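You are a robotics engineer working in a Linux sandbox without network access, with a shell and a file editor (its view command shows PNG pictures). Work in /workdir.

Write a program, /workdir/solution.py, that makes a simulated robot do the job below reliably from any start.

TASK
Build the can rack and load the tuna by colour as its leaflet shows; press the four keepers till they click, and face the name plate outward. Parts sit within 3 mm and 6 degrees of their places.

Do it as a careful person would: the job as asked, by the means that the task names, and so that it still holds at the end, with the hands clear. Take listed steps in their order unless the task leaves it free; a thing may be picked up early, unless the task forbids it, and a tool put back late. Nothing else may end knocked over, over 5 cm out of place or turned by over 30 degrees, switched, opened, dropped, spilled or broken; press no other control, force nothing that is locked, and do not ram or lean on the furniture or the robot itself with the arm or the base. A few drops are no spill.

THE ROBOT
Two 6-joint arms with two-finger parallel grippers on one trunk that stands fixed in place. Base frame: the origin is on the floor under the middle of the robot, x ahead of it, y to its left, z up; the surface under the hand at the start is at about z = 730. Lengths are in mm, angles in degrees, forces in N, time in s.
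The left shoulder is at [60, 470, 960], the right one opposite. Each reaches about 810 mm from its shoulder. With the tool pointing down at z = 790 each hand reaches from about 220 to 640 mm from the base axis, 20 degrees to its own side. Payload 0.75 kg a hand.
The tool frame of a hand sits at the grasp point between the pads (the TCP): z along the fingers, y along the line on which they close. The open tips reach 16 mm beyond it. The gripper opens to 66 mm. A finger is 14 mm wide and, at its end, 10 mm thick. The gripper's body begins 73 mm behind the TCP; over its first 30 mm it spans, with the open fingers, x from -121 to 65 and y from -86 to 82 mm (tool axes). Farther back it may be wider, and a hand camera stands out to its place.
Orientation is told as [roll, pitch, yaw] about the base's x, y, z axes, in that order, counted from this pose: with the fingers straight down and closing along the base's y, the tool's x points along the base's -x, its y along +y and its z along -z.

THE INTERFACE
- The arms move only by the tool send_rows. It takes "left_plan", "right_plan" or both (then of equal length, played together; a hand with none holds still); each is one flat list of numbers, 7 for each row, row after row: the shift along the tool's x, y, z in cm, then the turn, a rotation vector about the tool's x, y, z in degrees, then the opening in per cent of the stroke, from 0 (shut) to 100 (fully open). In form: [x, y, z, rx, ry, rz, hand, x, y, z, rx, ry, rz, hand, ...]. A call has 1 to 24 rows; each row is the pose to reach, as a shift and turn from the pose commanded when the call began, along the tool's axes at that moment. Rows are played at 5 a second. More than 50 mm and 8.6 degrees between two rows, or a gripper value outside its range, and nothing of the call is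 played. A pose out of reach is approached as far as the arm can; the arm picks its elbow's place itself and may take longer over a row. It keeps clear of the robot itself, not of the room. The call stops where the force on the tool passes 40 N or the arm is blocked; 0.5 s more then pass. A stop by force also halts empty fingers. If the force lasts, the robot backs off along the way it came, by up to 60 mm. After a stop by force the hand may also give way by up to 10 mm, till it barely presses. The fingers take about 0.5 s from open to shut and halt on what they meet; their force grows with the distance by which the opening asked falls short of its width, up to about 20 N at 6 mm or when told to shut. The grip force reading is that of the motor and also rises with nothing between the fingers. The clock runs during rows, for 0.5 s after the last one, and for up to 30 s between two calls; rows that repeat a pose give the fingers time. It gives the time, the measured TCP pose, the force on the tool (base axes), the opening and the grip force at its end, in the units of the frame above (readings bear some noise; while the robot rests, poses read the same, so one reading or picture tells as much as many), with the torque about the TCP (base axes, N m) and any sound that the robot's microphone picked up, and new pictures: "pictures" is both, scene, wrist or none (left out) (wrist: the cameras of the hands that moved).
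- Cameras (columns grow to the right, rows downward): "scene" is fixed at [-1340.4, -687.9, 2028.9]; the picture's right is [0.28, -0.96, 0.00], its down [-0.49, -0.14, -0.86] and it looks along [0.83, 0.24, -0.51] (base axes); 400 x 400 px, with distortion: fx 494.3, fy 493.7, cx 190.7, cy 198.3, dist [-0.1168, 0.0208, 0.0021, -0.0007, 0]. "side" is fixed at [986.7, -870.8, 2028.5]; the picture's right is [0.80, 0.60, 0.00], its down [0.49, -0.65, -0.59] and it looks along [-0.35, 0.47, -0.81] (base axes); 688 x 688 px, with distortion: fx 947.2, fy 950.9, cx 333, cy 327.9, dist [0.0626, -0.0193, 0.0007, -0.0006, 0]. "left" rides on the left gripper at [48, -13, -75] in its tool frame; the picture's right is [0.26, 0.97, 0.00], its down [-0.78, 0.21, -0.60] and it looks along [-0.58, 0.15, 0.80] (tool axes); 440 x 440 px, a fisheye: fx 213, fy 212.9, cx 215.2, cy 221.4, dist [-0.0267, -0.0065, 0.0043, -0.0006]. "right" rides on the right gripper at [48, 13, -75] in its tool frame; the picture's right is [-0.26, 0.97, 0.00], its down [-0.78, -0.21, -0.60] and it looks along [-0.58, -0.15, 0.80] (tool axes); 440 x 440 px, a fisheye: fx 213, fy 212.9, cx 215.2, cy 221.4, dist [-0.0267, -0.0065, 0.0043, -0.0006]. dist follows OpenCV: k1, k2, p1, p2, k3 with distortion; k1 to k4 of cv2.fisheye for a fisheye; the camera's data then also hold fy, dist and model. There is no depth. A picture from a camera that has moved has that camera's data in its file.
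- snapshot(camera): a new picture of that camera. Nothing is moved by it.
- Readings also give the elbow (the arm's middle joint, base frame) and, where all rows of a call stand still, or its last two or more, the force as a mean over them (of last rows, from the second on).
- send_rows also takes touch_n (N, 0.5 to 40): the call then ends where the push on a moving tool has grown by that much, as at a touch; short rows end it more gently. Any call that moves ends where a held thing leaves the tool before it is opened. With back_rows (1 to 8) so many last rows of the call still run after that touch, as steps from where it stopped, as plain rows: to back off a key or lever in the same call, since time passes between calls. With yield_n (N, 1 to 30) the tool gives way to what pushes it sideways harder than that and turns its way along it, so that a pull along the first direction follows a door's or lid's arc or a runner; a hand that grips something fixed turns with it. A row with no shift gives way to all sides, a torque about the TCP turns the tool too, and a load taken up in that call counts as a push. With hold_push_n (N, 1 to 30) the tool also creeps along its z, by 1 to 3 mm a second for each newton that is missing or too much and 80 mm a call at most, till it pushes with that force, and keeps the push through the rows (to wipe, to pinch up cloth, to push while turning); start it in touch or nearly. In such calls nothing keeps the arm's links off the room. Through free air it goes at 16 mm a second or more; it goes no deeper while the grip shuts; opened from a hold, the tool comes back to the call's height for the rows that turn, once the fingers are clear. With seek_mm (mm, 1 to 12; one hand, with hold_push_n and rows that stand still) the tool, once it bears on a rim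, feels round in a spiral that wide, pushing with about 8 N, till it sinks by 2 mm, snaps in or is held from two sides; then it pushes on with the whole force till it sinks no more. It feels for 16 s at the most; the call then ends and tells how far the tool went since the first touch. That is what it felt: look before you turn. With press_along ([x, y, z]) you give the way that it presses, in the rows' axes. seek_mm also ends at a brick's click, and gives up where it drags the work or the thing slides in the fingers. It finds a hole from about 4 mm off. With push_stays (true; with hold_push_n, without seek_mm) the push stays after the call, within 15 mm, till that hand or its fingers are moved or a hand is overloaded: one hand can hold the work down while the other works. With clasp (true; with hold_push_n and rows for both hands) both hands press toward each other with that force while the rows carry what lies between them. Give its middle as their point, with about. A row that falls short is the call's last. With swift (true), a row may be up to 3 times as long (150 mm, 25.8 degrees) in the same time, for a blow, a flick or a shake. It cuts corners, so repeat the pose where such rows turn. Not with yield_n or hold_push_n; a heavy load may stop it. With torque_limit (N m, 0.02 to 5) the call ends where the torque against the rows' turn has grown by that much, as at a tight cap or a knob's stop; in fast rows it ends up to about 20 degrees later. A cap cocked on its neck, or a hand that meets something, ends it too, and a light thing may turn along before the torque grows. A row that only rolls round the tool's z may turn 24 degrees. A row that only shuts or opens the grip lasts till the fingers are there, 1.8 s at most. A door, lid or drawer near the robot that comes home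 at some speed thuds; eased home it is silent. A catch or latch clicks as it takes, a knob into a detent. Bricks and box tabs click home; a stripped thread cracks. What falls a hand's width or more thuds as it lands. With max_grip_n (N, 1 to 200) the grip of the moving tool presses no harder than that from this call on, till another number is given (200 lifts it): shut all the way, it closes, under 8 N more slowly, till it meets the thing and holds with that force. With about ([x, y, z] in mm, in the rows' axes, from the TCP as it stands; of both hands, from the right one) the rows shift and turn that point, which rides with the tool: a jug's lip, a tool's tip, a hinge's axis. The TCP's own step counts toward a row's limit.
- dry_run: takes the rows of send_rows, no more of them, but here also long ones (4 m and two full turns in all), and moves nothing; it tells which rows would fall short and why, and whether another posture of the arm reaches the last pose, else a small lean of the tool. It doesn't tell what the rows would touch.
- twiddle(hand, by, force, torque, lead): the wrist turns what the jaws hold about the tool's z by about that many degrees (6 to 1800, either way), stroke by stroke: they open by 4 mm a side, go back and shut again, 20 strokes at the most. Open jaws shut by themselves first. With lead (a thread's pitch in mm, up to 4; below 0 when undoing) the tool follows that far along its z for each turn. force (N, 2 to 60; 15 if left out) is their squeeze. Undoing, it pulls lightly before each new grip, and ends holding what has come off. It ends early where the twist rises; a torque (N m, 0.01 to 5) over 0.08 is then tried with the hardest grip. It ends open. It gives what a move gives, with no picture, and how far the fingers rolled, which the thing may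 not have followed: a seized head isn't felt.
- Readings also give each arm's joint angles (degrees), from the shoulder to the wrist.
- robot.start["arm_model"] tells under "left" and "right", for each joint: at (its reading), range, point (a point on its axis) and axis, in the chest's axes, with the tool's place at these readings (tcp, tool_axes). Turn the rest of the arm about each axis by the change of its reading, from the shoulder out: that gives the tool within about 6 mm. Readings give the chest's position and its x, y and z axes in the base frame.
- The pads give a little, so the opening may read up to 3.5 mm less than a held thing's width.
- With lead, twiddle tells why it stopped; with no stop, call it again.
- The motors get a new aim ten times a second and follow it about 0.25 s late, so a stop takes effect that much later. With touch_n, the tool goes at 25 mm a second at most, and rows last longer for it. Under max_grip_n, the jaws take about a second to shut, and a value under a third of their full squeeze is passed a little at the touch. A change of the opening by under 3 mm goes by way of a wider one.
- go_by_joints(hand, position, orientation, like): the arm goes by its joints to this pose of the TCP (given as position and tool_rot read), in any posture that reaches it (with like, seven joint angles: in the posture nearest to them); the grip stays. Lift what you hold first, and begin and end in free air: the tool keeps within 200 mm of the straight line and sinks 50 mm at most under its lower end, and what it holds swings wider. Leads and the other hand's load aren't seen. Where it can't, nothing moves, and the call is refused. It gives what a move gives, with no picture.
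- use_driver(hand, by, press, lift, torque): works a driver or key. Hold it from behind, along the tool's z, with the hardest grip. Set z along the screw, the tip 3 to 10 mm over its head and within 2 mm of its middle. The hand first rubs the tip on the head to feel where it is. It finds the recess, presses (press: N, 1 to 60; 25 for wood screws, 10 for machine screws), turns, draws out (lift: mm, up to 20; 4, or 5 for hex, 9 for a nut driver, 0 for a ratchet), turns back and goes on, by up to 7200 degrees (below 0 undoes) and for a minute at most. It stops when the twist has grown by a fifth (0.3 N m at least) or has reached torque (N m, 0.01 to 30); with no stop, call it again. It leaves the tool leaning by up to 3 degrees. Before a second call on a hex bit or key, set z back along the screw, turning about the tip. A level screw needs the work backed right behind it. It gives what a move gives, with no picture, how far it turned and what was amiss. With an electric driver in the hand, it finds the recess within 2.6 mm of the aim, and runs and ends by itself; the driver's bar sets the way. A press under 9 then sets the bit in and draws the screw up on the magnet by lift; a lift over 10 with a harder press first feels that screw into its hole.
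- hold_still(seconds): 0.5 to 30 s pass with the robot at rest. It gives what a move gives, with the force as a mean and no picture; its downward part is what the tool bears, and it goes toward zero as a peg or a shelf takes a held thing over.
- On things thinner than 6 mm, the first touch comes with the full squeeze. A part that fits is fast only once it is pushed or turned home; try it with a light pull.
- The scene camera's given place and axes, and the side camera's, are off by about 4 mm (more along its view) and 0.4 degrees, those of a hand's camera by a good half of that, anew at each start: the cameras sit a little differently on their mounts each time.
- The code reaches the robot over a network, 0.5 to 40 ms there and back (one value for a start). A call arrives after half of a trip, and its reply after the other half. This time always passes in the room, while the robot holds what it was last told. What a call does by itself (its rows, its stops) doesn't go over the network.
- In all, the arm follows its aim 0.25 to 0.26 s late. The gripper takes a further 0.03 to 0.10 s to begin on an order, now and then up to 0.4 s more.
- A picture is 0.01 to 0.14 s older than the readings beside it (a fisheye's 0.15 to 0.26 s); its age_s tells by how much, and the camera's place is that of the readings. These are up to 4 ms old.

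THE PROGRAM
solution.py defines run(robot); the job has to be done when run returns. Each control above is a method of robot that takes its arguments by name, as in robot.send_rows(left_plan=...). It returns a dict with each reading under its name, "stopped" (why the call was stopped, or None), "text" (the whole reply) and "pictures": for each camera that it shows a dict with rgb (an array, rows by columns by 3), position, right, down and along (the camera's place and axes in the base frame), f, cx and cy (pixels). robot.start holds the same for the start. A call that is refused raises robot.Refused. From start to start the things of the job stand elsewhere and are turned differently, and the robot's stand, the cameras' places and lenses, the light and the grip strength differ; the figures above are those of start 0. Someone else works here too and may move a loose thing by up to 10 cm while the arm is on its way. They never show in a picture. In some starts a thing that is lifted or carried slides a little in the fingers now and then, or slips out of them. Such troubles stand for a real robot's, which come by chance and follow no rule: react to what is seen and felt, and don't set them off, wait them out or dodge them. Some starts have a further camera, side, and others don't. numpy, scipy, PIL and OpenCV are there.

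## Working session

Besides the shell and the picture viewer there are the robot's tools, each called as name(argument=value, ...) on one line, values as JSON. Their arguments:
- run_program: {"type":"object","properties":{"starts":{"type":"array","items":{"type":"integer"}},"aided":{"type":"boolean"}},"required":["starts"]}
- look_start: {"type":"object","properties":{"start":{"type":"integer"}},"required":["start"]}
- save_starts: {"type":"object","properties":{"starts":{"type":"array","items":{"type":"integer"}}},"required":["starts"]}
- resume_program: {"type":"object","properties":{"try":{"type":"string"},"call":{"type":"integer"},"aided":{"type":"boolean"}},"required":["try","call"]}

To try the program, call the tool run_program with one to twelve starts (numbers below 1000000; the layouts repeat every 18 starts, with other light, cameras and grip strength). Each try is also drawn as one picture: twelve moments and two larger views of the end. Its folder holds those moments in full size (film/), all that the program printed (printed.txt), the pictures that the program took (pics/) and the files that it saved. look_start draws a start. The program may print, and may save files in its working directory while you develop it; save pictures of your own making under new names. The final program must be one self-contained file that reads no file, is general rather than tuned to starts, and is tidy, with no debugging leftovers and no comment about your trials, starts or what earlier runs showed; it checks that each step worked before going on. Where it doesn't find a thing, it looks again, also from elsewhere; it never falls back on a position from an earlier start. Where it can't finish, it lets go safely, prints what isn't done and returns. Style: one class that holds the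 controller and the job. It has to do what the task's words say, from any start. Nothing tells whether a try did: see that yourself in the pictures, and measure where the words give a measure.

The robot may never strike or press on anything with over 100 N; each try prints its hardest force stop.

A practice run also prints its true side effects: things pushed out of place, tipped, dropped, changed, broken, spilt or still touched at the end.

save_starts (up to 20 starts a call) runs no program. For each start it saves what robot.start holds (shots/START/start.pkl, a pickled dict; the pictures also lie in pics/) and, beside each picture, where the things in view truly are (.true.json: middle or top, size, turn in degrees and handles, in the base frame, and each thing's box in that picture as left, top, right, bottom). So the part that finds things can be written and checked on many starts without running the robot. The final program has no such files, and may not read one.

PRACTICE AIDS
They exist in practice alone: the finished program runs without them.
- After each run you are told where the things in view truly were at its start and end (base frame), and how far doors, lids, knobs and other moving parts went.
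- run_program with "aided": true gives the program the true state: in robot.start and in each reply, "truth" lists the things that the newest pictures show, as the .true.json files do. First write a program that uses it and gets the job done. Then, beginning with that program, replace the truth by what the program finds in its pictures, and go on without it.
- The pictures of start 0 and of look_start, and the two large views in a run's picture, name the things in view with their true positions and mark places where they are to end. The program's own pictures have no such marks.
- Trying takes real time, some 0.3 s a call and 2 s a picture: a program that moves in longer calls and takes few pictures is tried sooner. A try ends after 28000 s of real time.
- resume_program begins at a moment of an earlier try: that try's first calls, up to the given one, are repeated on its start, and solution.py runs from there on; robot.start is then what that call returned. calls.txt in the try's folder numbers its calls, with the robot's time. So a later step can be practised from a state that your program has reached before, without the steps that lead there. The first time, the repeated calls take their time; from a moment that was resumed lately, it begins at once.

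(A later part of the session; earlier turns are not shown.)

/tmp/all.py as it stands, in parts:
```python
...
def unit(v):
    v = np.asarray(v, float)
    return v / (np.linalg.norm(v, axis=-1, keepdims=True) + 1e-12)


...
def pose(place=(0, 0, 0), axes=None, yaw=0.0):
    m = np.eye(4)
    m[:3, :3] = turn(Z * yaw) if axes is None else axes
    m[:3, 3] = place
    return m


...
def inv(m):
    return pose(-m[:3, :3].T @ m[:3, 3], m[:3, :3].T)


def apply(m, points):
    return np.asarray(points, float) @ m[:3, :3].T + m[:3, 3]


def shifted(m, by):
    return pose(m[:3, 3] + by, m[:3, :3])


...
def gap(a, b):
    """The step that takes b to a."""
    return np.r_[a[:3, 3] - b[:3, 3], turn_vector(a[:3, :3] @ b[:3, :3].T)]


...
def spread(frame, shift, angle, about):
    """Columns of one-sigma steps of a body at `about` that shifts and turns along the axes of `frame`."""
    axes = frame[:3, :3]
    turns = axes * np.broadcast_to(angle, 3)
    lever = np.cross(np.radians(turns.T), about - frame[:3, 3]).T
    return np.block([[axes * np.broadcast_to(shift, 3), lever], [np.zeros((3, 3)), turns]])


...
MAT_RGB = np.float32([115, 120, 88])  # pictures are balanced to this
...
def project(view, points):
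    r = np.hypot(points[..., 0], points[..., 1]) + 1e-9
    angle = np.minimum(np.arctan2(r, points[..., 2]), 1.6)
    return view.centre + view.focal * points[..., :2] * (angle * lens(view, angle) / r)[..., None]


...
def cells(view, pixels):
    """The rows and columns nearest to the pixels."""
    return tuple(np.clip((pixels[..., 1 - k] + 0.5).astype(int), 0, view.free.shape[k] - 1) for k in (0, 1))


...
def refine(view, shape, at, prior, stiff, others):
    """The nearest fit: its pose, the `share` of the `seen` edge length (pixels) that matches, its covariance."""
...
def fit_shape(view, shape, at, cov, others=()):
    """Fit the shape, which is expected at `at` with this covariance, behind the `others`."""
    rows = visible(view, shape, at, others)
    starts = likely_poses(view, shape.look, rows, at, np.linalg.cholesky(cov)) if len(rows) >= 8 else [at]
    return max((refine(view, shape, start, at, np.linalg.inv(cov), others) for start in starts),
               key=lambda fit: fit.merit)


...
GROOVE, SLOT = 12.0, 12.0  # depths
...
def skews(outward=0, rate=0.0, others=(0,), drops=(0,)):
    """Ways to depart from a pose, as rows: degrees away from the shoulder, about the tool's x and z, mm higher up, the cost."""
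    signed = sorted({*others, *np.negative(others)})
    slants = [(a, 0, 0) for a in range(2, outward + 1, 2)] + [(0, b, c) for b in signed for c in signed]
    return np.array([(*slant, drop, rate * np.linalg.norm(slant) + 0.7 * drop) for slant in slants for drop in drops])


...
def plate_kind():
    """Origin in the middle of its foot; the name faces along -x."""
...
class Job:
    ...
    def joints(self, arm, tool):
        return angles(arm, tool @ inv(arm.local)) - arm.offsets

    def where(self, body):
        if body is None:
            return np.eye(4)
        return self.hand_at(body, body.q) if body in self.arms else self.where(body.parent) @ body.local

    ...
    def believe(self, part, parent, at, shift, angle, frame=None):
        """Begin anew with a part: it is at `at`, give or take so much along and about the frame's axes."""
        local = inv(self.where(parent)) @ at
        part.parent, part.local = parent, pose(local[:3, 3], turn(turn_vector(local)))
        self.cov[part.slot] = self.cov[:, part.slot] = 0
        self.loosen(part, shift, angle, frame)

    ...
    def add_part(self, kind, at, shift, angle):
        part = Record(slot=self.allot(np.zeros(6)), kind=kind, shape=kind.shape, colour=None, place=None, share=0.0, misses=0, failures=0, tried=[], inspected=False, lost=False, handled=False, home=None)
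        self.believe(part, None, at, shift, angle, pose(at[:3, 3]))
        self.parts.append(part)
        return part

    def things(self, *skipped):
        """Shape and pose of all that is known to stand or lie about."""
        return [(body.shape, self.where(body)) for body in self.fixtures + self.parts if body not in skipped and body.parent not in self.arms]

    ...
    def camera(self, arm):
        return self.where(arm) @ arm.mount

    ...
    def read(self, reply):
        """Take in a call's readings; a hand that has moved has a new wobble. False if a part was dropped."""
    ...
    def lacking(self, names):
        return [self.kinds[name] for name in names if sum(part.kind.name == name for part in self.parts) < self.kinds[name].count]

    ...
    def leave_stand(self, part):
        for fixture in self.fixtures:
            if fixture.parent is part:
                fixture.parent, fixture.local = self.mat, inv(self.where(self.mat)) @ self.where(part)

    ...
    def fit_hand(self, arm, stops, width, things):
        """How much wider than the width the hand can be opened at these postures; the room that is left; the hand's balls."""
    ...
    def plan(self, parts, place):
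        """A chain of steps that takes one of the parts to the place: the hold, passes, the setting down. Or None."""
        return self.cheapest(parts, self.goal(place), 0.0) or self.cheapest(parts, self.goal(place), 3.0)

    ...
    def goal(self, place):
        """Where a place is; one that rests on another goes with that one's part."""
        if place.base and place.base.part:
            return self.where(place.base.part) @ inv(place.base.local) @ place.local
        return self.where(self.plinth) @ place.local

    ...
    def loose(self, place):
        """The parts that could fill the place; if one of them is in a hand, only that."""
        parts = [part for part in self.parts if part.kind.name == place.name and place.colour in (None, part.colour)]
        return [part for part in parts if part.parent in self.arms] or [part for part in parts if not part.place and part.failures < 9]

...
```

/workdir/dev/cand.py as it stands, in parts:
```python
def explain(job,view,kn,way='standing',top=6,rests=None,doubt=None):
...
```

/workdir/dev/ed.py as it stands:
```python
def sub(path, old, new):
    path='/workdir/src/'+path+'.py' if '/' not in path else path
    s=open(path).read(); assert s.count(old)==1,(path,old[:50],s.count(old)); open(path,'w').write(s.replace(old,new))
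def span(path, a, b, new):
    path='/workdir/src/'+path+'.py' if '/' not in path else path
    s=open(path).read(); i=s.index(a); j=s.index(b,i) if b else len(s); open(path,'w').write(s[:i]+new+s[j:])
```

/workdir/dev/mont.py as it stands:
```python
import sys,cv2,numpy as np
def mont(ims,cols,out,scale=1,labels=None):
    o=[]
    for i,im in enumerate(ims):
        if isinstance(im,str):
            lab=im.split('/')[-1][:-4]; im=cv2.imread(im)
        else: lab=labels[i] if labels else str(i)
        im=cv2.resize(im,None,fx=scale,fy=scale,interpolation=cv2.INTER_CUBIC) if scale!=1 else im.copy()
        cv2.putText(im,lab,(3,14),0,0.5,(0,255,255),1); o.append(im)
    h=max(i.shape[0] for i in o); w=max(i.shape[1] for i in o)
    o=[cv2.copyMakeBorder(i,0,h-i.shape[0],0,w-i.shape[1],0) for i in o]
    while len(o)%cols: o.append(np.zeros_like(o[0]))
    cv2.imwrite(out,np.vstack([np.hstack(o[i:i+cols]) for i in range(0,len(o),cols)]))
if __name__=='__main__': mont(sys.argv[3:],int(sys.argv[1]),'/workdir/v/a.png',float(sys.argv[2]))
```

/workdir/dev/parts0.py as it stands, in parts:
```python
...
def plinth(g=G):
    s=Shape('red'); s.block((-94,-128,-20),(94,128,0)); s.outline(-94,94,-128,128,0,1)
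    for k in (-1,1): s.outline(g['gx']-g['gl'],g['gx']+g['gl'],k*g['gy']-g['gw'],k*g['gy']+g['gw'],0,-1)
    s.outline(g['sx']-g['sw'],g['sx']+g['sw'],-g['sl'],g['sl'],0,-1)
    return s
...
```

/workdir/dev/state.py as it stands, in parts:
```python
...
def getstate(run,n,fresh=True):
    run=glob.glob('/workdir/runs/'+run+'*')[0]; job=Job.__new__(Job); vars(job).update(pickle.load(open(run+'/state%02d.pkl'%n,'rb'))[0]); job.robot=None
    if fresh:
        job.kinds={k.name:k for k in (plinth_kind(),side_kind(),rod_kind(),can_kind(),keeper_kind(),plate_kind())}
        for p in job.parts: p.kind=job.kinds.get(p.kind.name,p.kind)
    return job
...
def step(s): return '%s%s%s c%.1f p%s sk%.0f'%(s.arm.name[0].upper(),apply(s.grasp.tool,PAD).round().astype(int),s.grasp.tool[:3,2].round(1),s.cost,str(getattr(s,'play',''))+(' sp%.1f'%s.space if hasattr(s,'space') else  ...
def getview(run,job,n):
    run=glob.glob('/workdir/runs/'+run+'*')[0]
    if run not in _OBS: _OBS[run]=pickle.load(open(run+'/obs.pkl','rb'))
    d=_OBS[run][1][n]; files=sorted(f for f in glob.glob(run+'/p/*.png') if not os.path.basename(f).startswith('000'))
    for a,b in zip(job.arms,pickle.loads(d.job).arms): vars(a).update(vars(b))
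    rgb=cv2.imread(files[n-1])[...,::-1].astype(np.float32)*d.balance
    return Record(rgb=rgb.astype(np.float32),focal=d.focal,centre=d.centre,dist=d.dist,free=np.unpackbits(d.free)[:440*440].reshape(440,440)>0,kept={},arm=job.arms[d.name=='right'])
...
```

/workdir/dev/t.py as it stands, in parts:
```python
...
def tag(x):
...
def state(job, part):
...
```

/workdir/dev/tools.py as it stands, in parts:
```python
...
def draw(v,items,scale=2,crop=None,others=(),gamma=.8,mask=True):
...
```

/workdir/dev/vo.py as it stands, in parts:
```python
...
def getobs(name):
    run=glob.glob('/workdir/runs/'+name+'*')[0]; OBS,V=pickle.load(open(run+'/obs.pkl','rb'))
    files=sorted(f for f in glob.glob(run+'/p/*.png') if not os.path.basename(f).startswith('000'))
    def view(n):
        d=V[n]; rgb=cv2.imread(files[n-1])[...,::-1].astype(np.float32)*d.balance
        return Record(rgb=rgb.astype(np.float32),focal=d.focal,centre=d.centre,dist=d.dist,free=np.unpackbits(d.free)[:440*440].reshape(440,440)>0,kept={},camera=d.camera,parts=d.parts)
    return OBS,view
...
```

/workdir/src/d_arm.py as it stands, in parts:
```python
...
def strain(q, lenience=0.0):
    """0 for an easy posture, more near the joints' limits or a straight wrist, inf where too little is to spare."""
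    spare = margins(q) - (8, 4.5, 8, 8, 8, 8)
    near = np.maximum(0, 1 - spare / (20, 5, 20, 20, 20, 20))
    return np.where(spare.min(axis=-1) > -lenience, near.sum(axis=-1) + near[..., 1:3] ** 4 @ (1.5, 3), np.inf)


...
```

View /workdir/v/a.png

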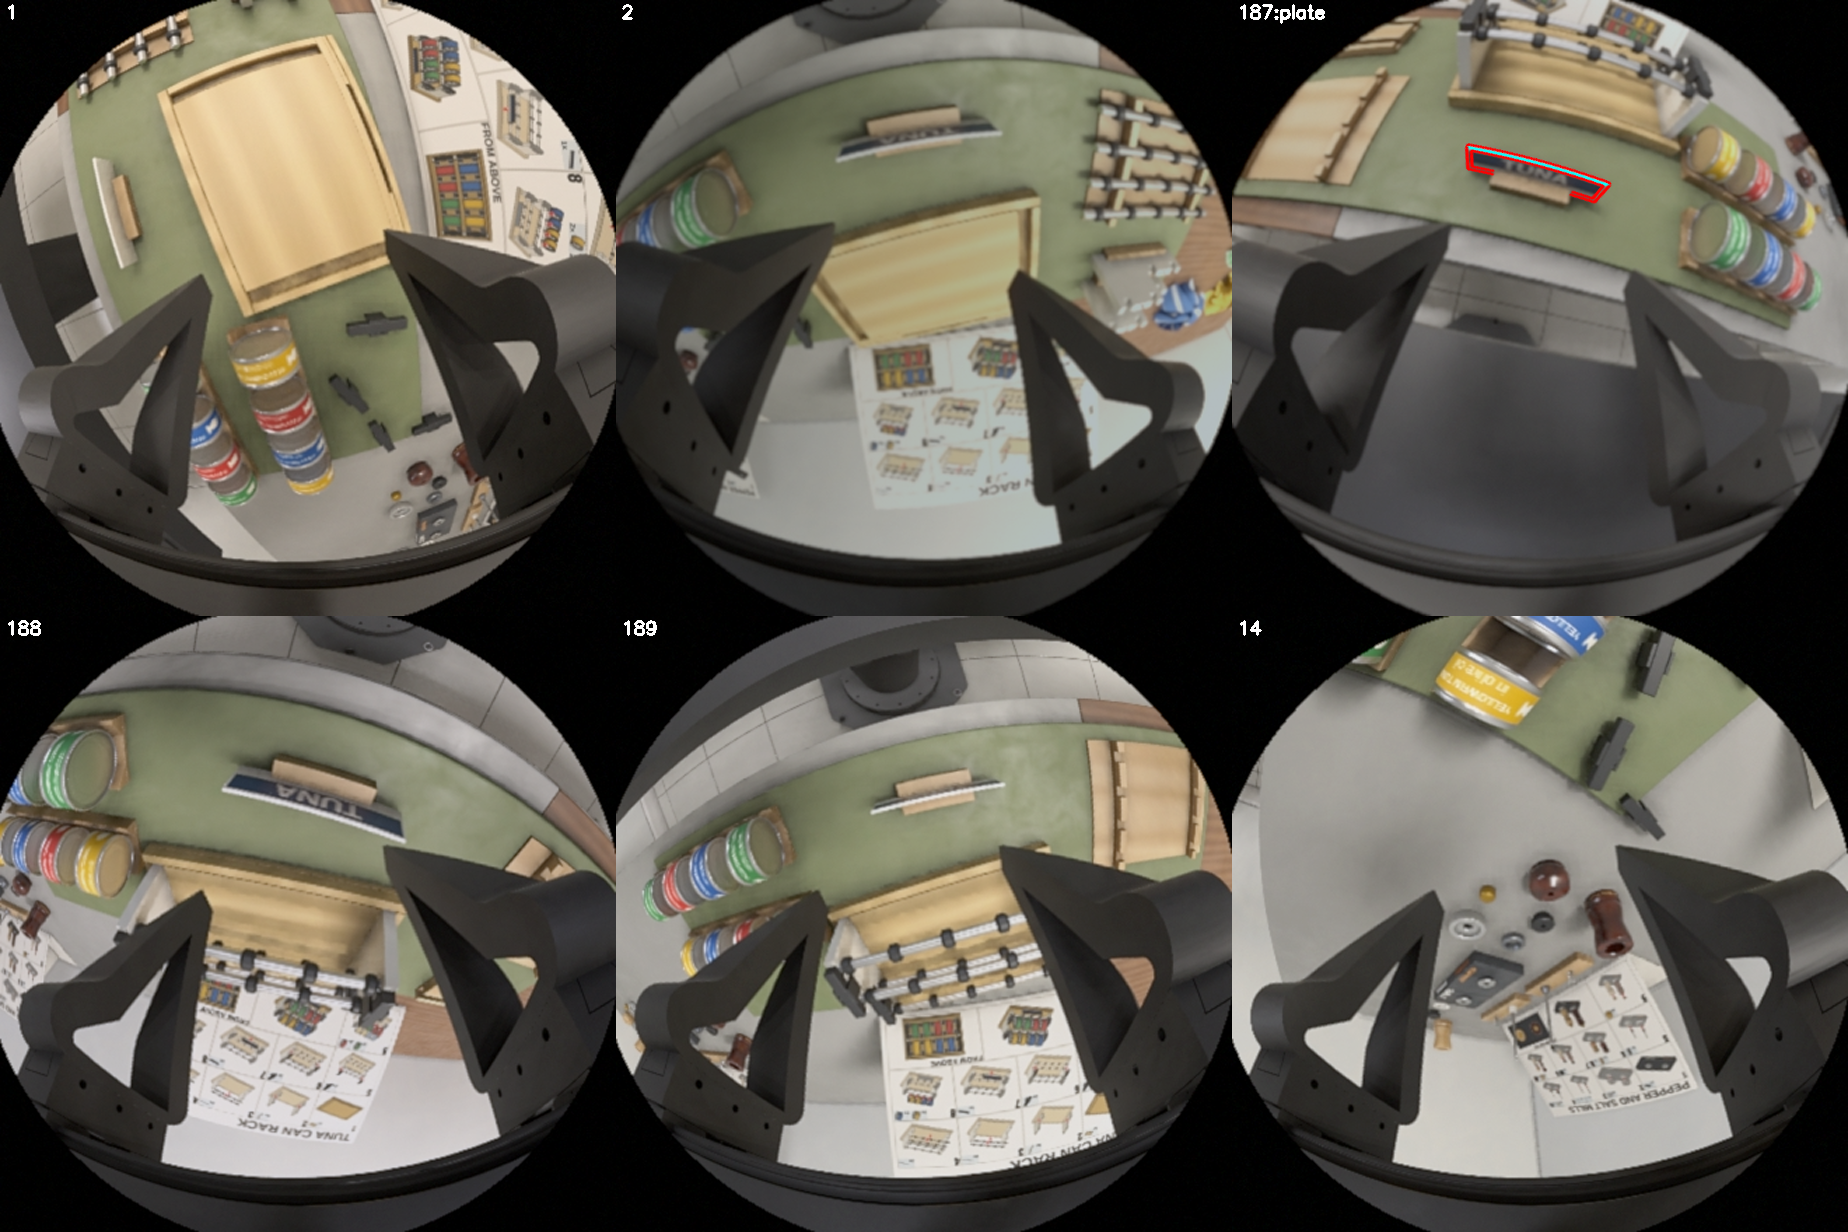

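```bash
cd /workdir; export OMP_NUM_THREADS=1; cat dev/cand.py; sed -n '/^def in_view/,$p' src/c_view.py; cat > dev/u11.py <<'E'
exec(open('/workdir/dev/state.py').read())
job=getstate('017_start165',10); print(job.where(job.mat).round(1)[:3], job.where(job.plinth).round(1)[:3])
for n in (2,187,188,189):
    v=getview('017_start165',job,n); print('pic',n); explain(job,v,job.kinds['plate'],'standing')
E
python dev/u11.py 2>&1 | cut -c1-220
```

```text
def explain(job,view,kn,way='standing',top=6,rests=None,doubt=None):
    kind=job.kinds[kn]; camera=job.camera(view.arm); screens=job.screens(view.arm,None); tumbled=way=='tumbled'; doubt=doubt or ((10,7) if tumbled else kind.doubt)
    root=np.kron(np.eye(2),camera[:3,:3].T)*np.r_[4,4,doubt[0],doubt[1],doubt[1],150/kind.shape.radius]
    if kind.shape.look=='dark': view=masked(view,[(job.mat.kind.rim,inv(camera)@job.where(job.mat))])
    unknown=masked(view,[(p.shape,inv(camera)@job.where(p)) for p in job.parts if p.kind.grasps and not p.lost]); out=[]
    floor=functools.partial(job.floor,anywhere=way!='standing')
    for r,rest in enumerate(kind.rests):
        if (way=='standing' and r) or (tumbled and kind.stand and not r): continue
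        for rough,twin in itertools.product(sweep(unknown,kind.shape,rest,camera,floor,2*kind.count+8,tumbled),kind.twins):
            rough=rough@twin; at=inv(camera)@rough; stand=[(kind.stand,at)] if kind.stand and r==0 else []
            f=fit_shape(view,kind.shape,at,root@root.T,screens+stand)
            if f.seen: out.append((f.merit,f,r,rough,job.taken(kind,rough),in_view(view,kind.shape,at,screens),label_colour(view,kind,f.at,screens+stand) if kind.colours else ''))
    out.sort(key=lambda o:-o[0]); P=inv(job.where(job.plinth))
    for m,f,r,rough,tk,iv,col in out[:top]: print('  rest',r,(P@camera@f.at)[:3,3].round(),'yaw %.0f merit %.2f seen %.0f paint %.2f weakest %.2f'%(yaw_of(rough),m,f.seen,f.paint,f.weakest),'taken' if tk else '','' if f.whole else 'part','view %.2f'%iv,col)
    return out
def in_view(view, shape, at, others):
    """The share of the shape's corners that nothing hides."""
    corners = apply(at, shape.corners)
    return np.mean(view.free[cells(view, project(view, corners))] & ~hidden(corners, others))


def masked(view, things):
    """The view without the pixels that show one of the things."""
    rows, cols = (np.arange(2, size, 4) for size in view.free.shape)
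    covered = hidden(800 * rays(view, np.dstack(np.meshgrid(cols, rows)).reshape(-1, 2)), things)
    covered = cv2.resize(covered.reshape(len(rows), -1).astype(np.uint8), view.free.shape[::-1])
    return Record(**{**vars(view), 'free': view.free & (covered == 0), 'kept': {}})


def sweep(view, shape, rest, camera, floor, count, tumbled):
    """Rough poses, best first, in which the shape may rest like this anywhere in the view; if tumbled, aslant on other things.

    Edge pixels are paired with level edges of the shape at random, and the best pairings are improved.
    A guess is a row of x and y (where it shows against the ground), yaw, two tilts and a lift.
    `floor` gives the height of the ground at places, and nan where no part is looked for.
    """
    random, (eye, top) = np.random.default_rng(0), np.split(camera[:3, 3], [2])
    _, _, clear, value = cv2.split(channel(view, shape.look))
    value = cv2.GaussianBlur(value, (0, 0), 1.2)
    slope = np.dstack([cv2.Scharr(value, cv2.CV_32F, *d) / 32 for d in ((1, 0), (0, 1))])
    strong = view.free & (np.linalg.norm(slope, axis=2) > clear)
    pixels, normals = np.argwhere(strong)[:, ::-1], unit(slope[strong])
    sights = rays(view, np.stack([pixels, pixels + normals[:, ::-1] * (1, -1)], 1)) @ camera[:3, :3].T
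    sights = sights[painted(view, shape.look, pixels + 1.5 * normals) & (sights[:, 0, 2] < -0.7)]
    sights = sights[..., :2] / -sights[..., 2:]
    sights = sights[np.isfinite(floor(eye + sights[:, 0] * (top - TABLE - 30)))] @ (1, 1j)
    if len(sights) == 0:
        return []

    def laid(guesses):
        ats, ground = turns(guesses[:, 2:3] * Z) @ turns(guesses[:, 3:] * (1, 1, 0)), floor(guesses)
        ats[:, 2, 3] = ground + np.abs(guesses[:, 5])
        ats[:, :2, 3] = eye + (guesses[:, :2] - eye) * ((top - ats[:, 2, 3]) / (top - ground))[:, None]
        return ats

    edges, inward = resting_edges(shape, rest, random)
    number = 40000 if tumbled else 5000
    chosen, sights = random.choice(np.flatnonzero(inward), number), sights[random.integers(len(sights), size=number)]
    tilt = tumbled * random.normal(size=(number, 3)) * (13, 13, 0)
    lift = tumbled * random.exponential(20, number) - np.minimum(0, turns(tilt)[:, 2, :3] @ apply(rest, shape.corners).T).min(axis=1)
    point = np.einsum('nij,nj->ni', turns(tilt)[:, :3, :3], edges[chosen, 0])
    heading, depth = np.exp(1j * np.angle((sights[:, 1] - sights[:, 0]) * -1j / inward[chosen])), top - TABLE - 8
    place = (sights[:, 0] * (depth - lift - point[:, 2]) - (point @ (1, 1j, 0)) * heading) * depth / (depth - lift)
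    tried = np.column_stack([eye + np.c_[place.real, place.imag], np.angle(heading, deg=True), tilt[:, :2], lift])
    image, swing = np.dstack([value, 5 * clear, view.free.astype(np.float32)]), 150 / shape.radius
    steps = np.array([2, 2, swing, *(tumbled * np.array([3, 3, 5]))])
    for width, keep in [(2.0, 150), (1.2, 100)] * tumbled + [(2.0, 60), (1.2, 40), (0.6, 25), (0.0, count)]:
        score = np.concatenate([contrast(view, shape.look, image, edges[:96], camera, laid(tried[k:k + 5000])) for k in range(0, len(tried), 5000)])
        order = np.argsort(-score)[:1500]
        order = order[distinct(tried[order] * (1, 1, 0.3 / swing, 0.3, 0.3, 0.3), 8 if width else 14, keep)]
        best = tried[order]
        tried = np.vstack([best, np.repeat(best, 30, axis=0) + random.normal(size=(30 * len(best), 6)) * width * steps])
    return list(laid(best)[score[order] > 0.3] @ rest)


def resting_edges(shape, rest, random):
    """The edges, shuffled, that show from above; and for the level ones, the way to their bright side as x + iy."""
    edges = shape.edges[random.permutation(len(shape.edges))] @ rest[:3, :3].T
    edges[:, 0] += rest[:3, 3]
    eyes = 300 * np.array([Z + 0.5 * aside for aside in (X, Y, -X, -Y)])
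    covered = np.all([hidden(edges[:, :4].sum(axis=1) - edges[:, 1] - eye, [(shape, shifted(rest, -eye))]) for eye in eyes], axis=0)
    edges = edges[~covered & (edges[:, 2:4, 2].max(axis=1) > -0.3)]
    for top in (2, 3) if shape.look == 'white' else ():
        lit = (edges[:, top, 2] > 0.9) & (edges[:, 5 - top, 2] < 0.5)
        edges[lit, 2:] = np.stack([edges[lit, top], edges[lit, 5 - top], -edges[lit, 5 - top]], 1)
    _, span, face, other, bright = edges.transpose(1, 0, 2)
    inward = np.where(bright.any(axis=1)[:, None], bright - bright[:, 2:] * face, -face - other) @ (1, 1j, 0)
    return edges, inward * (np.abs(unit(span)[:, 2]) < 0.3) * (np.abs(inward) > 0.3)


def contrast(view, look, image, edges, camera, ats):
    """For each of the poses: how much brighter the picture is inside the edges than outside."""
    point, _, face, other, bright = edges.transpose(1, 0, 2)
    eye = np.einsum('nji,nj->ni', ats[:, :3, :3], camera[:3, 3] - np.nan_to_num(ats[:, :3, 3]))
    a, b = (eye @ normal.T - (point * normal).sum(axis=1) for normal in (face, other))
    marked = bright.any(axis=1)
    facing = np.where(marked, a > 0, a * b < 0)
    inward = unit(np.where(marked[:, None], bright, -(face + other)))
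    to_camera = (ats[:, :3, :3].transpose(0, 2, 1) @ camera[:3, :3]).astype(np.float32)
    inner, outer = (sample(image, project(view, (point + k * inward - eye[:, None]).astype(np.float32) @ to_camera))
                    for k in (1.6, -3.5))
    counted = facing * inner[..., 2] * outer[..., 2]
    rise = np.tanh((inner[..., 0] - outer[..., 0]) / inner[..., 1])
    score = (counted * (np.maximum(rise, -SHADED[look] * rise) if look in SHADED else rise)).sum(axis=1)
    return np.isfinite(ats[:, 2, 3]) * score / (np.maximum(counted.sum(axis=1), 0.6 * facing.sum(axis=1)) + 2)
[[  1.    0.   -0.  442.8]
 [ -0.    1.   -0.   27.3]
 [  0.    0.    1.  743.1]] [[ -1.    0.1  -0.  510.8]
 [ -0.1  -1.    0.    3. ]
 [ -0.    0.    1.  761.4]]
pic 2
Traceback (most recent call last):
  File "/workdir/dev/u11.py", line 4, in <module>
    v=getview('017_start165',job,n); print('pic',n); explain(job,v,job.kinds['plate'],'standing')
                                                     ~~~~~~~^^^^^^^^^^^^^^^^^^^^^^^^^^^^^^^^^^^^^
  File "<string>", line 2, in explain
TypeError: unhashable type: 'types.SimpleNamespace'
```

```bash
cd /workdir; export OMP_NUM_THREADS=1; sed -i "s/job.kinds\['plate'\]/'plate'/" dev/u11.py; python dev/u11.py 2>&1 | cut -c1-220; python - <<'E'
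exec(open('/workdir/dev/state.py').read())
for r in ('017_start165','017_start183','017_start162','017_start173'):
    print(r,[getstate(r,n,False).plinth.local[:3,3].round().tolist() for n in range(0,11,1)])
E
```

```text
[[  1.    0.   -0.  442.8]
 [ -0.    1.   -0.   27.3]
 [  0.    0.    1.  743.1]] [[ -1.    0.1  -0.  510.8]
 [ -0.1  -1.    0.    3. ]
 [ -0.    0.    1.  761.4]]
pic 2
  rest 0 [169. -48. -15.] yaw 174 merit 0.71 seen 225 paint 0.67 weakest 0.54   view 1.00 None
  rest 0 [169. -48. -15.] yaw -6 merit 0.70 seen 385 paint 0.67 weakest 0.49   view 1.00 None
  rest 0 [166. -61. -15.] yaw -7 merit 0.62 seen 382 paint 0.74 weakest 0.37   view 1.00 None
  rest 0 [172. -33. -15.] yaw -6 merit 0.58 seen 391 paint 0.59 weakest 0.24   view 1.00 None
  rest 0 [167. -61. -14.] yaw 173 merit 0.57 seen 222 paint 0.75 weakest 0.30   view 1.00 None
  rest 0 [172. -30. -15.] yaw -6 merit 0.56 seen 394 paint 0.56 weakest 0.17   view 1.00 None
pic 187
  rest 0 [179. -28. -15.] yaw 179 merit 0.67 seen 209 paint 0.64 weakest 0.57   view 1.00 None
  rest 0 [179. -27. -15.] yaw -1 merit 0.66 seen 361 paint 0.64 weakest 0.46   view 1.00 blue
  rest 0 [178. -35. -15.] yaw -2 merit 0.60 seen 361 paint 0.72 weakest 0.40   view 1.00 blue
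  rest 0 [180. -10. -15.] yaw 0 merit 0.54 seen 361 paint 0.57 weakest 0.13   view 1.00 None
  rest 0 [178. -39. -14.] yaw 178 merit 0.51 seen 210 paint 0.76 weakest 0.23   view 1.00 None
  rest 0 [177. -52. -14.] yaw -4 merit 0.49 seen 360 paint 0.81 weakest 0.01  part view 1.00 None
pic 188
  rest 0 [178. -32. -14.] yaw 180 merit 0.81 seen 259 paint 0.66 weakest 0.60   view 0.88 None
  rest 0 [179. -19. -15.] yaw 180 merit 0.68 seen 260 paint 0.65 weakest 0.56   view 1.00 None
  rest 0 [175. -56. -14.] yaw 175 merit 0.57 seen 220 paint 0.76 weakest 0.02  part view 0.75 None
  rest 0 [173. -79. -14.] yaw 180 merit 0.57 seen 182 paint 0.73 weakest 0.02  part view 0.75 None
  rest 0 [175. -55. -14.] yaw 177 merit 0.57 seen 225 paint 0.77 weakest 0.02  part view 0.75 None
  rest 0 [176. -56. -14.] yaw 169 merit 0.53 seen 216 paint 0.74 weakest 0.02  part view 0.75 None
pic 189
  rest 0 [180. -31. -14.] yaw 179 merit 0.83 seen 181 paint 0.72 weakest 0.70   view 1.00 None
  rest 0 [180. -31. -14.] yaw -1 merit 0.83 seen 181 paint 0.72 weakest 0.71   view 1.00 None
  rest 0 [181. -24. -14.] yaw -1 merit 0.76 seen 181 paint 0.65 weakest 0.58   view 1.00 None
  rest 0 [179. -39. -14.] yaw -1 merit 0.75 seen 181 paint 0.74 weakest 0.52   view 1.00 None
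  rest 0 [179. -39. -14.] yaw 179 merit 0.75 seen 181 paint 0.74 weakest 0.52   view 1.00 None
  rest 0 [181. -24. -14.] yaw 179 merit 0.74 seen 181 paint 0.66 weakest 0.55   view 1.00 None
017_start165 [[509.0, 3.0, 761.0], [510.0, 2.0, 761.0], [510.0, 3.0, 761.0], [510.0, 2.0, 761.0], [510.0, 1.0, 761.0], [510.0, 1.0, 761.0], [510.0, 2.0, 761.0], [511.0, 3.0, 761.0], [511.0, 3.0, 761.0], [511.0, 3.0, 761.0], [511.0, 3.0, 761.0]]
017_start183 [[507.0, 3.0, 762.0], [508.0, 2.0, 761.0], [508.0, 2.0, 762.0], [508.0, 1.0, 762.0], [508.0, 1.0, 762.0], [508.0, 1.0, 762.0], [508.0, 2.0, 761.0], [508.0, 3.0, 761.0], [509.0, 3.0, 761.0], [509.0, 3.0, 761.0], [509.0, 3.0, 761.0]]
017_start162 [[581.0, -104.0, 762.0], [580.0, -104.0, 762.0], [580.0, -104.0, 762.0], [580.0, -104.0, 762.0], [580.0, -104.0, 762.0], [580.0, -103.0, 762.0], [580.0, -103.0, 762.0], [580.0, -104.0, 762.0], [580.0, -104.0, 762.0], [580.0, -104.0, 762.0], [580.0, -104.0, 762.0]]
017_start173 [[482.0, 10.0, 762.0], [482.0, 11.0, 762.0], [482.0, 10.0, 762.0], [482.0, 9.0, 762.0], [482.0, 9.0, 762.0], [482.0, 9.0, 762.0], [482.0, 9.0, 762.0], [482.0, 10.0, 762.0], [483.0, 10.0, 762.0], [483.0, 11.0, 762.0], [483.0, 10.0, 762.0]]
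```

```bash
cd /workdir; export OMP_NUM_THREADS=1; sed -n '/^def draw/,/^def /p' dev/tools.py; cat > dev/u11.py <<'E'
exec(open('/workdir/dev/state.py').read())
job=getstate('017_start165',10); K=job.kinds['plate']; ims=[]
true=job.where(job.plinth)@pose((179.5,-30,-15),yaw=175)
for n in (2,187,188):
    v=getview('017_start165',job,n); cam=job.camera(v.arm); at=inv(cam)@true
    if n==2: at=inv(cam)@job.where(job.plinth)@pose((169,-48,-15),yaw=169)
    root=np.kron(np.eye(2),cam[:3,:3].T)*np.r_[4,4,2,1.5,1.5,2.4]
    f=fit_shape(v,K.shape,at,root@root.T,[(K.stand,at)]); print(n,f.merit,f.share,f.seen,gap(f.at,at).round(1),unit(inv(f.at)[:3,3]).round(2))
    pts=apply(f.at,K.label[:,0]); nn=K.label[:,1]@f.at[:3,:3].T; s=(nn*unit(pts)).sum(1)<0; print(np.percentile(v.rgb[cells(v,project(v,pts[s]))],[25,50,75],axis=0).round())
    v.rgb=v.rgb.clip(0,255); c=project(v,f.at[:3,3]).round().astype(int)*5
    for sh in ([],[(K.shape,f.at)]):
        im=draw(v,sh,5,others=[(K.stand,at)],mask=False); ims.append(im[c[1]-130:c[1]+170,c[0]-400:c[0]+400])
cv2.imwrite('v/a.png',np.vstack([np.hstack(ims[k:k+2]) for k in range(0,6,2)]))
E
python dev/u11.py 2>&1 | cut -c1-220
```

```text
def draw(v,items,scale=2,crop=None,others=(),gamma=.8,mask=True):
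    im=cv2.resize((255*(v.rgb[...,::-1]/255)**gamma).astype(np.uint8),None,fx=scale,fy=scale,interpolation=cv2.INTER_CUBIC)
    if mask:
        c,_=cv2.findContours(cv2.resize(v.free.astype(np.uint8),None,fx=scale,fy=scale),cv2.RETR_LIST,cv2.CHAIN_APPROX_NONE); cv2.drawContours(im,c,-1,(255,128,0),1)
    for k,(shape,at) in enumerate(items):
        rows=visible(v,shape,at,others)
        if not len(rows): continue
        for p,s in zip(project(v,apply(at,rows[:,0])),rows[:,2].any(axis=1)):
            cv2.circle(im,tuple((((p+.5)*scale-.5)*16).round().astype(int)),14,[(0,0,255),(255,0,255),(0,255,0),(0,128,255)][k%4] if s else (255,255,0),-1,cv2.LINE_AA,4)
    if crop: im=im[int(crop[0]*scale):int(crop[1]*scale),int(crop[2]*scale):int(crop[3]*scale)]
    return im
def mount(side):
2 0.6290346920922502 0.629762258125212 255.91383423847046 [-0.4  0.2  0.3 -0.5  0.6 -0.4] [-0.33 -0.12  0.94]
[[36. 39. 39.]
 [40. 44. 44.]
 [57. 59. 54.]]
187 0.6217236491193369 0.6236080119904623 236.38107728834336 [ 2.8 -0.5  0.2 -0.2 -0.1  0.7] [-0.5   0.04  0.87]
[[28. 35. 43.]
 [33. 36. 44.]
 [46. 49. 50.]]
188 0.5108087766934474 0.5141193469641268 303.0040133667562 [-0.3  2.3  1.4  0.9 -0.2  0.7] [-0.47 -0.01  0.88]
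[[26. 35. 45.]
 [31. 37. 48.]
 [36. 42. 50.]]
```

View /workdir/v/a.png

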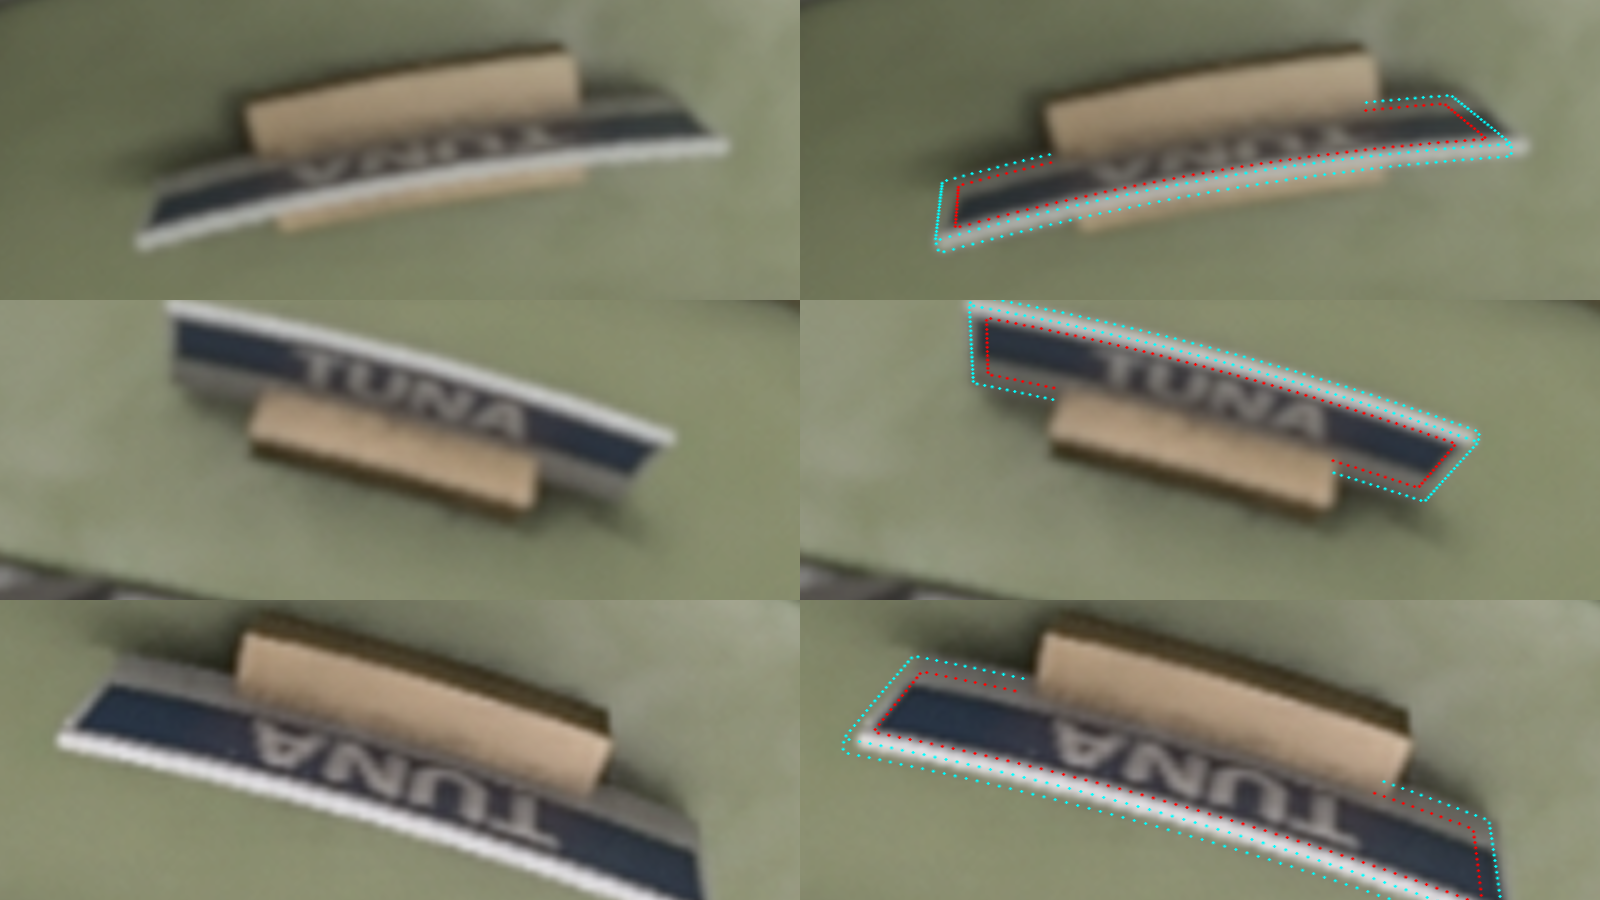

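```bash
cd /workdir; export OMP_NUM_THREADS=1; cat > dev/u12.py <<'E'
exec(open('/workdir/dev/vo.py').read().split("if __name__")[0])
data=[]
for run in sorted(glob.glob('/workdir/runs/01[67]_start*')):
    if not os.path.exists(run+'/obs.pkl') or not os.path.exists(run+'/p'): continue
    OBS,view=getobs(os.path.basename(run)); last={}
    for o in OBS:
        if o.tag.startswith('plate') and o.fit.seen>200 and o.fit.share>.45 and unit(inv(o.fit.at)[:3,3])[0]<-0.3: last[o.pic]=o
    for o in list(last.values())[:6]: data.append((os.path.basename(run),o,view(o.pic)))
print(len(data))
def score(p):
    globals()['PANEL']=p; K=plate_kind(); out=[]
    for r,o,v in data:
        root=spread(np.eye(4),1.5,.7,np.zeros(3)); f=refine(v,K.shape,o.fit.at,o.fit.at,np.linalg.inv(root@root.T),o.others); out.append(f.share)
    return np.mean(out)
add_grasps=lambda *a,**k:None
p=[56,6,32]; print(score(p))
for it in range(2):
  for k,vals in ((1,(6,9,10,11,12,13,14,15)),(0,(55,56,57,58,59)),(2,(31,32,33,34,35))):
    sc=[score([*p[:k],x,*p[k+1:]]) for x in vals]; p[k]=vals[int(np.argmax(sc))]; print(k,dict(zip(vals,np.round(sc,3).tolist())))
print(p)
E
python dev/u12.py
```

```text
23
0.6507751438328654
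1 {6: 0.651, 9: 0.623, 10: 0.652, 11: 0.721, 12: 0.759, 13: 0.753, 14: 0.72, 15: 0.679}
0 {55: 0.747, 56: 0.759, 57: 0.777, 58: 0.78, 59: 0.765}
2 {31: 0.698, 32: 0.78, 33: 0.801, 34: 0.786, 35: 0.743}
1 {6: 0.717, 9: 0.687, 10: 0.68, 11: 0.737, 12: 0.801, 13: 0.811, 14: 0.804, 15: 0.763}
0 {55: 0.781, 56: 0.794, 57: 0.811, 58: 0.811, 59: 0.794}
2 {31: 0.675, 32: 0.772, 33: 0.811, 34: 0.82, 35: 0.786}
[58, 13, 34]
```

```bash
cd /workdir; export OMP_NUM_THREADS=1; python - <<'E'
import sys; sys.path.insert(0,'dev')
from ed import sub
sub('f_parts',"PANEL = (56, 6, 32)","PANEL = (57.5, 13, 33.6)  # the name's field: half its width, its lower and its upper edge")
sub('f_parts',"for z in range(10, 30, 3)])","for z in range(17, 30, 2)])")
sub('f_parts',"colours={'blue': -X, 'white': X}","colours={'navy': -X, 'white': X}")
sub('c_view',"    votes['white'] = np.mean((tint < 0.2) & (level > 0.9 * MAT_RGB[1])) - 0.5\n","    votes['navy'] = np.mean(level < 0.55 * MAT_RGB[1]) - 0.3\n    votes['white'] = np.mean((tint < 0.2) & (level > 0.72 * MAT_RGB[1])) - 0.5\n")
E
sed -n '/^def strain/,/^def /p;/^def usable/,/^def /p;/^LIMITS\|^[A-Z]* = /p' src/d_arm.py
cat > dev/u13.py <<'E'
exec(open('/workdir/dev/state.py').read())
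for run in ('017_start165','017_start183'):
  job=getstate(run,10); K=job.kinds['plate']; goal=job.goal(job.places[10]); things=job.things(); print(goal[:3,3])
  for arm in job.arms:
    for y,z,short in ((48,26,0),(54,28,2),(55,31,3)):
      for drop in (0,5):
        row=[]
        for lean in range(30,81,5):
            K.grasps=[]; add_grasps(K,[(0,-y*arm.side,z)],X,-Z,[lean*arm.side],3,short); best=None
            for g in K.grasps:
                t=shifted(goal@g.tool,drop*Z); qs=job.joints(arm,np.stack([t,t@pose(-45*Z),pose(32*Z)@t])); c=strain(qs,3+np.array([0,2,2])).max()
                if c<np.inf:
                    sp=job.fit_hand(arm,qs,3,things)[1]
                    if best is None or sp>best[1]: best=(c,sp,qs[0,1],qs[0,2])
            row.append('%d:-'%lean if best is None else '%d:c%.0f,sp%.0f,q%.0f/%.0f'%(lean,*best))
        print(arm.name,y,z,drop,' '.join(r for r in row if '-' != r[-1]))
E
python dev/u13.py
```

```text
STIFFNESS = np.array([1.2, 3.9, 3.7, 0.9, 1.5, 0.2])  # N m per degree
PITCHES = np.array([False, True, True, False, True, False])
def usable(q):
    return margins(q).min() > 0


def strain(q, lenience=0.0):
def strain(q, lenience=0.0):
    """0 for an easy posture, more near the joints' limits or a straight wrist, inf where too little is to spare."""
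    spare = margins(q) - (8, 4.5, 8, 8, 8, 8)
    near = np.maximum(0, 1 - spare / (20, 5, 20, 20, 20, 20))
    return np.where(spare.min(axis=-1) > -lenience, near.sum(axis=-1) + near[..., 1:3] ** 4 @ (1.5, 3), np.inf)


def lag(arm, q):
[594.82  10.25 749.72]
left 48 26 0 40:c6,sp-1,q80/26 45:c3,sp-5,q78/31 50:c2,sp-10,q78/35 55:c3,sp-11,q78/38 60:c4,sp-9,q79/39 65:c7,sp-11,q80/40
left 48 26 5 35:c10,sp-1,q81/22 40:c5,sp-1,q79/26 45:c2,sp-4,q78/32 50:c2,sp-6,q77/35 55:c2,sp-11,q78/38 60:c3,sp-11,q78/40 65:c5,sp-10,q79/41 70:c11,sp-11,q81/41
left 54 28 0 35:c7,sp0,q80/23 40:c2,sp-4,q78/30 45:c1,sp-8,q77/34 50:c1,sp-13,q76/37 55:c1,sp-14,q77/40 60:c2,sp-10,q77/41 65:c4,sp-11,q79/42 70:c8,sp-13,q80/42
left 54 28 5 35:c5,sp4,q79/23 40:c2,sp1,q77/30 45:c1,sp-3,q76/34 50:c1,sp-8,q76/38 55:c1,sp-13,q76/40 60:c1,sp-14,q77/42 65:c2,sp-10,q78/43 70:c6,sp-11,q80/43
left 55 31 0 35:c5,sp4,q79/24 40:c1,sp-0,q77/30 45:c1,sp-5,q76/35 50:c1,sp-9,q76/38 55:c1,sp-13,q76/41 60:c1,sp-12,q77/42 65:c2,sp-10,q78/43 70:c6,sp-13,q80/43
left 55 31 5 30:c12,sp4,q81/18 35:c4,sp4,q78/24 40:c1,sp3,q76/30 45:c1,sp0,q75/35 50:c0,sp-4,q75/38 55:c1,sp-9,q75/41 60:c1,sp-14,q76/43 65:c2,sp-12,q77/43 70:c4,sp-10,q79/44 75:c11,sp-13,q81/43
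right 48 26 0 
right 48 26 5 
right 54 28 0 
right 54 28 5 
right 55 31 0 
right 55 31 5 
[592.81  10.31 749.62]
left 48 26 0 35:c11,sp-1,q81/22 40:c6,sp-1,q79/27 45:c3,sp-3,q78/32 50:c2,sp-8,q78/35 55:c3,sp-11,q78/39 60:c3,sp-10,q79/40 65:c6,sp-11,q80/40
left 48 26 5 35:c9,sp1,q80/22 40:c4,sp-1,q79/27 45:c2,sp-3,q78/32 50:c1,sp-6,q77/35 55:c2,sp-9,q77/38 60:c3,sp-10,q78/40 65:c4,sp-9,q79/41 70:c9,sp-11,q81/41
left 54 28 0 35:c6,sp1,q80/23 40:c2,sp-2,q77/30 45:c1,sp-7,q76/34 50:c1,sp-11,q76/38 55:c1,sp-15,q77/41 60:c2,sp-11,q77/42 65:c3,sp-10,q78/43 70:c7,sp-12,q80/43
left 54 28 5 35:c5,sp1,q79/23 40:c2,sp1,q77/30 45:c1,sp-2,q76/34 50:c1,sp-6,q76/38 55:c1,sp-11,q76/40 60:c1,sp-16,q77/42 65:c2,sp-11,q78/43 70:c5,sp-10,q79/43
left 55 31 0 30:c13,sp1,q81/19 35:c4,sp1,q79/24 40:c1,sp1,q77/30 45:c1,sp-3,q76/35 50:c1,sp-8,q75/38 55:c1,sp-12,q76/41 60:c1,sp-14,q76/42 65:c2,sp-9,q78/43 70:c5,sp-11,q79/44
left 55 31 5 30:c11,sp5,q80/19 35:c3,sp1,q78/24 40:c1,sp1,q76/31 45:c0,sp1,q75/35 50:c0,sp-3,q75/39 55:c0,sp-7,q75/41 60:c1,sp-13,q76/43 65:c1,sp-13,q77/44 70:c4,sp-9,q79/44 75:c10,sp-11,q81/44
right 48 26 0 
right 48 26 5 
right 54 28 0 
right 54 28 5 
right 55 31 0 
right 55 31 5 
```

```bash
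cd /workdir; export OMP_NUM_THREADS=1; python - <<'E'
import sys; sys.path.insert(0,'dev')
from ed import sub
sub('f_parts',"    for face in (X, -X):\n        add_grasps(kind, [(0, y, 18)","    for side in (-1, 1):\n        add_grasps(kind, [(0, 54.5 * side, 30.5)], X, -Z, side * np.array([-33, -37, -41, -45]), 3, cost=1.5)\n    for face in (X, -X):\n        add_grasps(kind, [(0, y, 18)")
sub('f_parts',"entry=SLOT,\n","entry=SLOT, setting=skews(drops=(0, 5)),\n")
E
cat > dev/u14.py <<'E'
exec(open('/workdir/dev/state.py').read())
job=getstate(sys.argv[1],10); K=job.kinds['plate']
if job.lacking(['plate']):
    p=job.add_part(K,job.where(job.plinth)@pose((179.5,-30,-16),yaw=175),1,1); p.colour='navy'; p.share=.8; job.fixtures.append(Record(shape=K.stand,parent=p,local=np.eye(4)))
for place in job.places[10:]:
    t=time.time(); pl=job.plan(job.loose(place),place)
    print(place.number,'%.0fs'%(time.time()-t),pl and [step(s) for s in pl],pl and (int(pl[-1].drop),job.joints(pl[-1].arm,job.goal(place)@pl[-1].tool).round(1)),flush=True)
    part=pl[0].part if pl else job.loose(place)[0]; job.leave_stand(part); job.believe(part,job.plinth,job.goal(place),1,1); part.place,place.part=place,part
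E
(python dev/u14.py 017_start165 > /tmp/a.txt 2>&1 &  python dev/u14.py 017_start183 > /tmp/b.txt 2>&1; wait; cat /tmp/a.txt /tmp/b.txt | cut -c1-330)
```

```text
10 5s ['R[ 0 25 26][ 0.  0. -1.] c2.3 p22.0 sk0', 'L[  0 -54  31][ 0.   0.7 -0.8] c7.0 p16 sk0', 'L[  0 -54  31][ 0.   0.7 -0.8] c11.0 p6.0 sk0'] (5, array([-29.1,  76.8,  30.4, -38.1,  58.5,  78.1]))
11 1s ['R[ 0  0 11][ 0.  0. -1.] c1.7 p15.0 sk0', 'R[ 0  0 11][ 0.  0. -1.] c1.1 p22.0 sk0'] (0, array([  53.6,   60.7,   38. ,  -15.5,   72.8, -129. ]))
12 5s ['R[ 0  0 23][ 0.  0. -1.] c1.8 p22.0 sk0', 'R[ 0  0 23][ 0.  0. -1.] c2.6 p6.0 sk0'] (0, array([ 49.7,  51.6,  52.3, -15.2,  67. ,  48. ]))
13 5s ['R[ 0  0 23][ 0.  0. -1.] c1.5 p22.0 sk0', 'R[ 0  0 23][ 0.  0. -1.] c3.1 p6.0 sk0'] (0, array([ 61. ,  62.7,  36. , -30.5,  66.7,  63.3]))
14 4s ['R[ 0  0 23][ 0.  0. -1.] c2.3 p10.0 sk0', 'R[ 0  0 23][ 0.  0. -1.] c3.9 p6.0 sk0'] (0, array([ 71.2,  68.5,  42.4, -70.7,  59.6, -81.6]))
15 3s ['R[ 0  0 27][ 0.  0. -1.] c3.0 p22.0 sk0', 'R[ 0  0 27][ 0.  0. -1.] c21.0 p6.0 sk8'] (0, array([ 48.1,  73.7,  19.5, -14.4,  69.2,  44.4]))
16 1s ['R[ 0  0 23][ 0.  0. -1.] c1.5 p22.0 sk0', 'R[ 0  0 23][ 0.  0. -1.] c3.8 p6.0 sk0'] (0, array([  44.9,   69.7,   27. ,  -13.7,   73.2, -138.4]))
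17 9s ['L[ 0 10 18][ 0.  -0.9 -0.5] c18.1 p6.5 sk0', 'L[ 0 10 18][ 0.  -0.9 -0.5] c20.5 p6.5 sk2'] (0, array([-26.5,  76.6,  35.5, -66.8,  69.5,  73.3]))
18 2s ['R[ 0  0 23][ 0.  0. -1.] c1.4 p22.0 sk0', 'L[ 0  0 23][ 0.  0. -1.] c4.8 p16 sk0', 'L[ 0  0 23][ 0.  0. -1.] c2.5 p6.0 sk0'] (0, array([-44.8,  65. ,  35.9,  16.1,  72. , 129.7]))
10 4s ['R[ 0 25 26][ 0.  0. -1.] c2.3 p22.0 sk0', 'L[  0 -54  31][ 0.   0.7 -0.8] c7.0 p16 sk0', 'L[  0 -54  31][ 0.   0.7 -0.8] c11.1 p6.0 sk0'] (5, array([-29.1,  76.7,  30.6, -37.5,  58.4,  77.9]))
11 0s ['R[ 0  0 11][ 0.  0. -1.] c1.4 p15.0 sk0', 'R[ 0  0 11][ 0.  0. -1.] c1.1 p22.0 sk0'] (0, array([  53.5,   60.3,   38.7,  -15.4,   72.2, -129. ]))
12 3s ['R[ 0  0 23][ 0.  0. -1.] c1.5 p22.0 sk0', 'R[ 0  0 23][ 0.  0. -1.] c2.6 p6.0 sk0'] (0, array([ 49.6,  51.3,  52.8, -15.1,  66.5,  48. ]))
13 3s ['R[ 0  0 23][ 0.  0. -1.] c1.0 p22.0 sk0', 'R[ 0  0 23][ 0.  0. -1.] c3.0 p6.0 sk0'] (0, array([ 60.9,  62.4,  36.5, -30.5,  66.3,  63.5]))
14 4s ['R[ 0  0 23][ 0.  0. -1.] c2.4 p22.0 sk0', 'R[ 0  0 23][ 0.  0. -1.] c3.9 p6.0 sk0'] (0, array([ 71.2,  68.4,  42.4, -70.6,  59.6, -81.5]))
15 4s ['R[ 0  0 27][ 0.  0. -1.] c3.0 p22.0 sk0', 'R[ 0  0 27][ 0.  0. -1.] c17.8 p6.0 sk8'] (0, array([ 48. ,  72.9,  21. , -14.4,  68.2,  44.5]))
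16 1s ['R[ 0  0 23][ 0.  0. -1.] c1.3 p22.0 sk0', 'R[ 0  0 23][ 0.  0. -1.] c3.5 p6.0 sk0'] (0, array([  44.8,   69.1,   28.2,  -13.6,   72.3, -138.4]))
17 10s ['L[ 0 10 18][ 0.  -0.9 -0.5] c18.4 p6.5 sk0', 'L[ 0 10 18][ 0.  -0.9 -0.5] c20.3 p6.5 sk2'] (0, array([-26.5,  76.4,  35.7, -66.3,  69.3,  73.1]))
18 2s ['R[ 0  0 23][ 0.  0. -1.] c1.6 p22.0 sk0', 'L[ 0  0 23][ 0.  0. -1.] c4.8 p16 sk0', 'L[ 0  0 23][ 0.  0. -1.] c2.8 p6.0 sk0'] (0, array([-44.8,  65.1,  35.8,  16.1,  72. , 129.9]))
```

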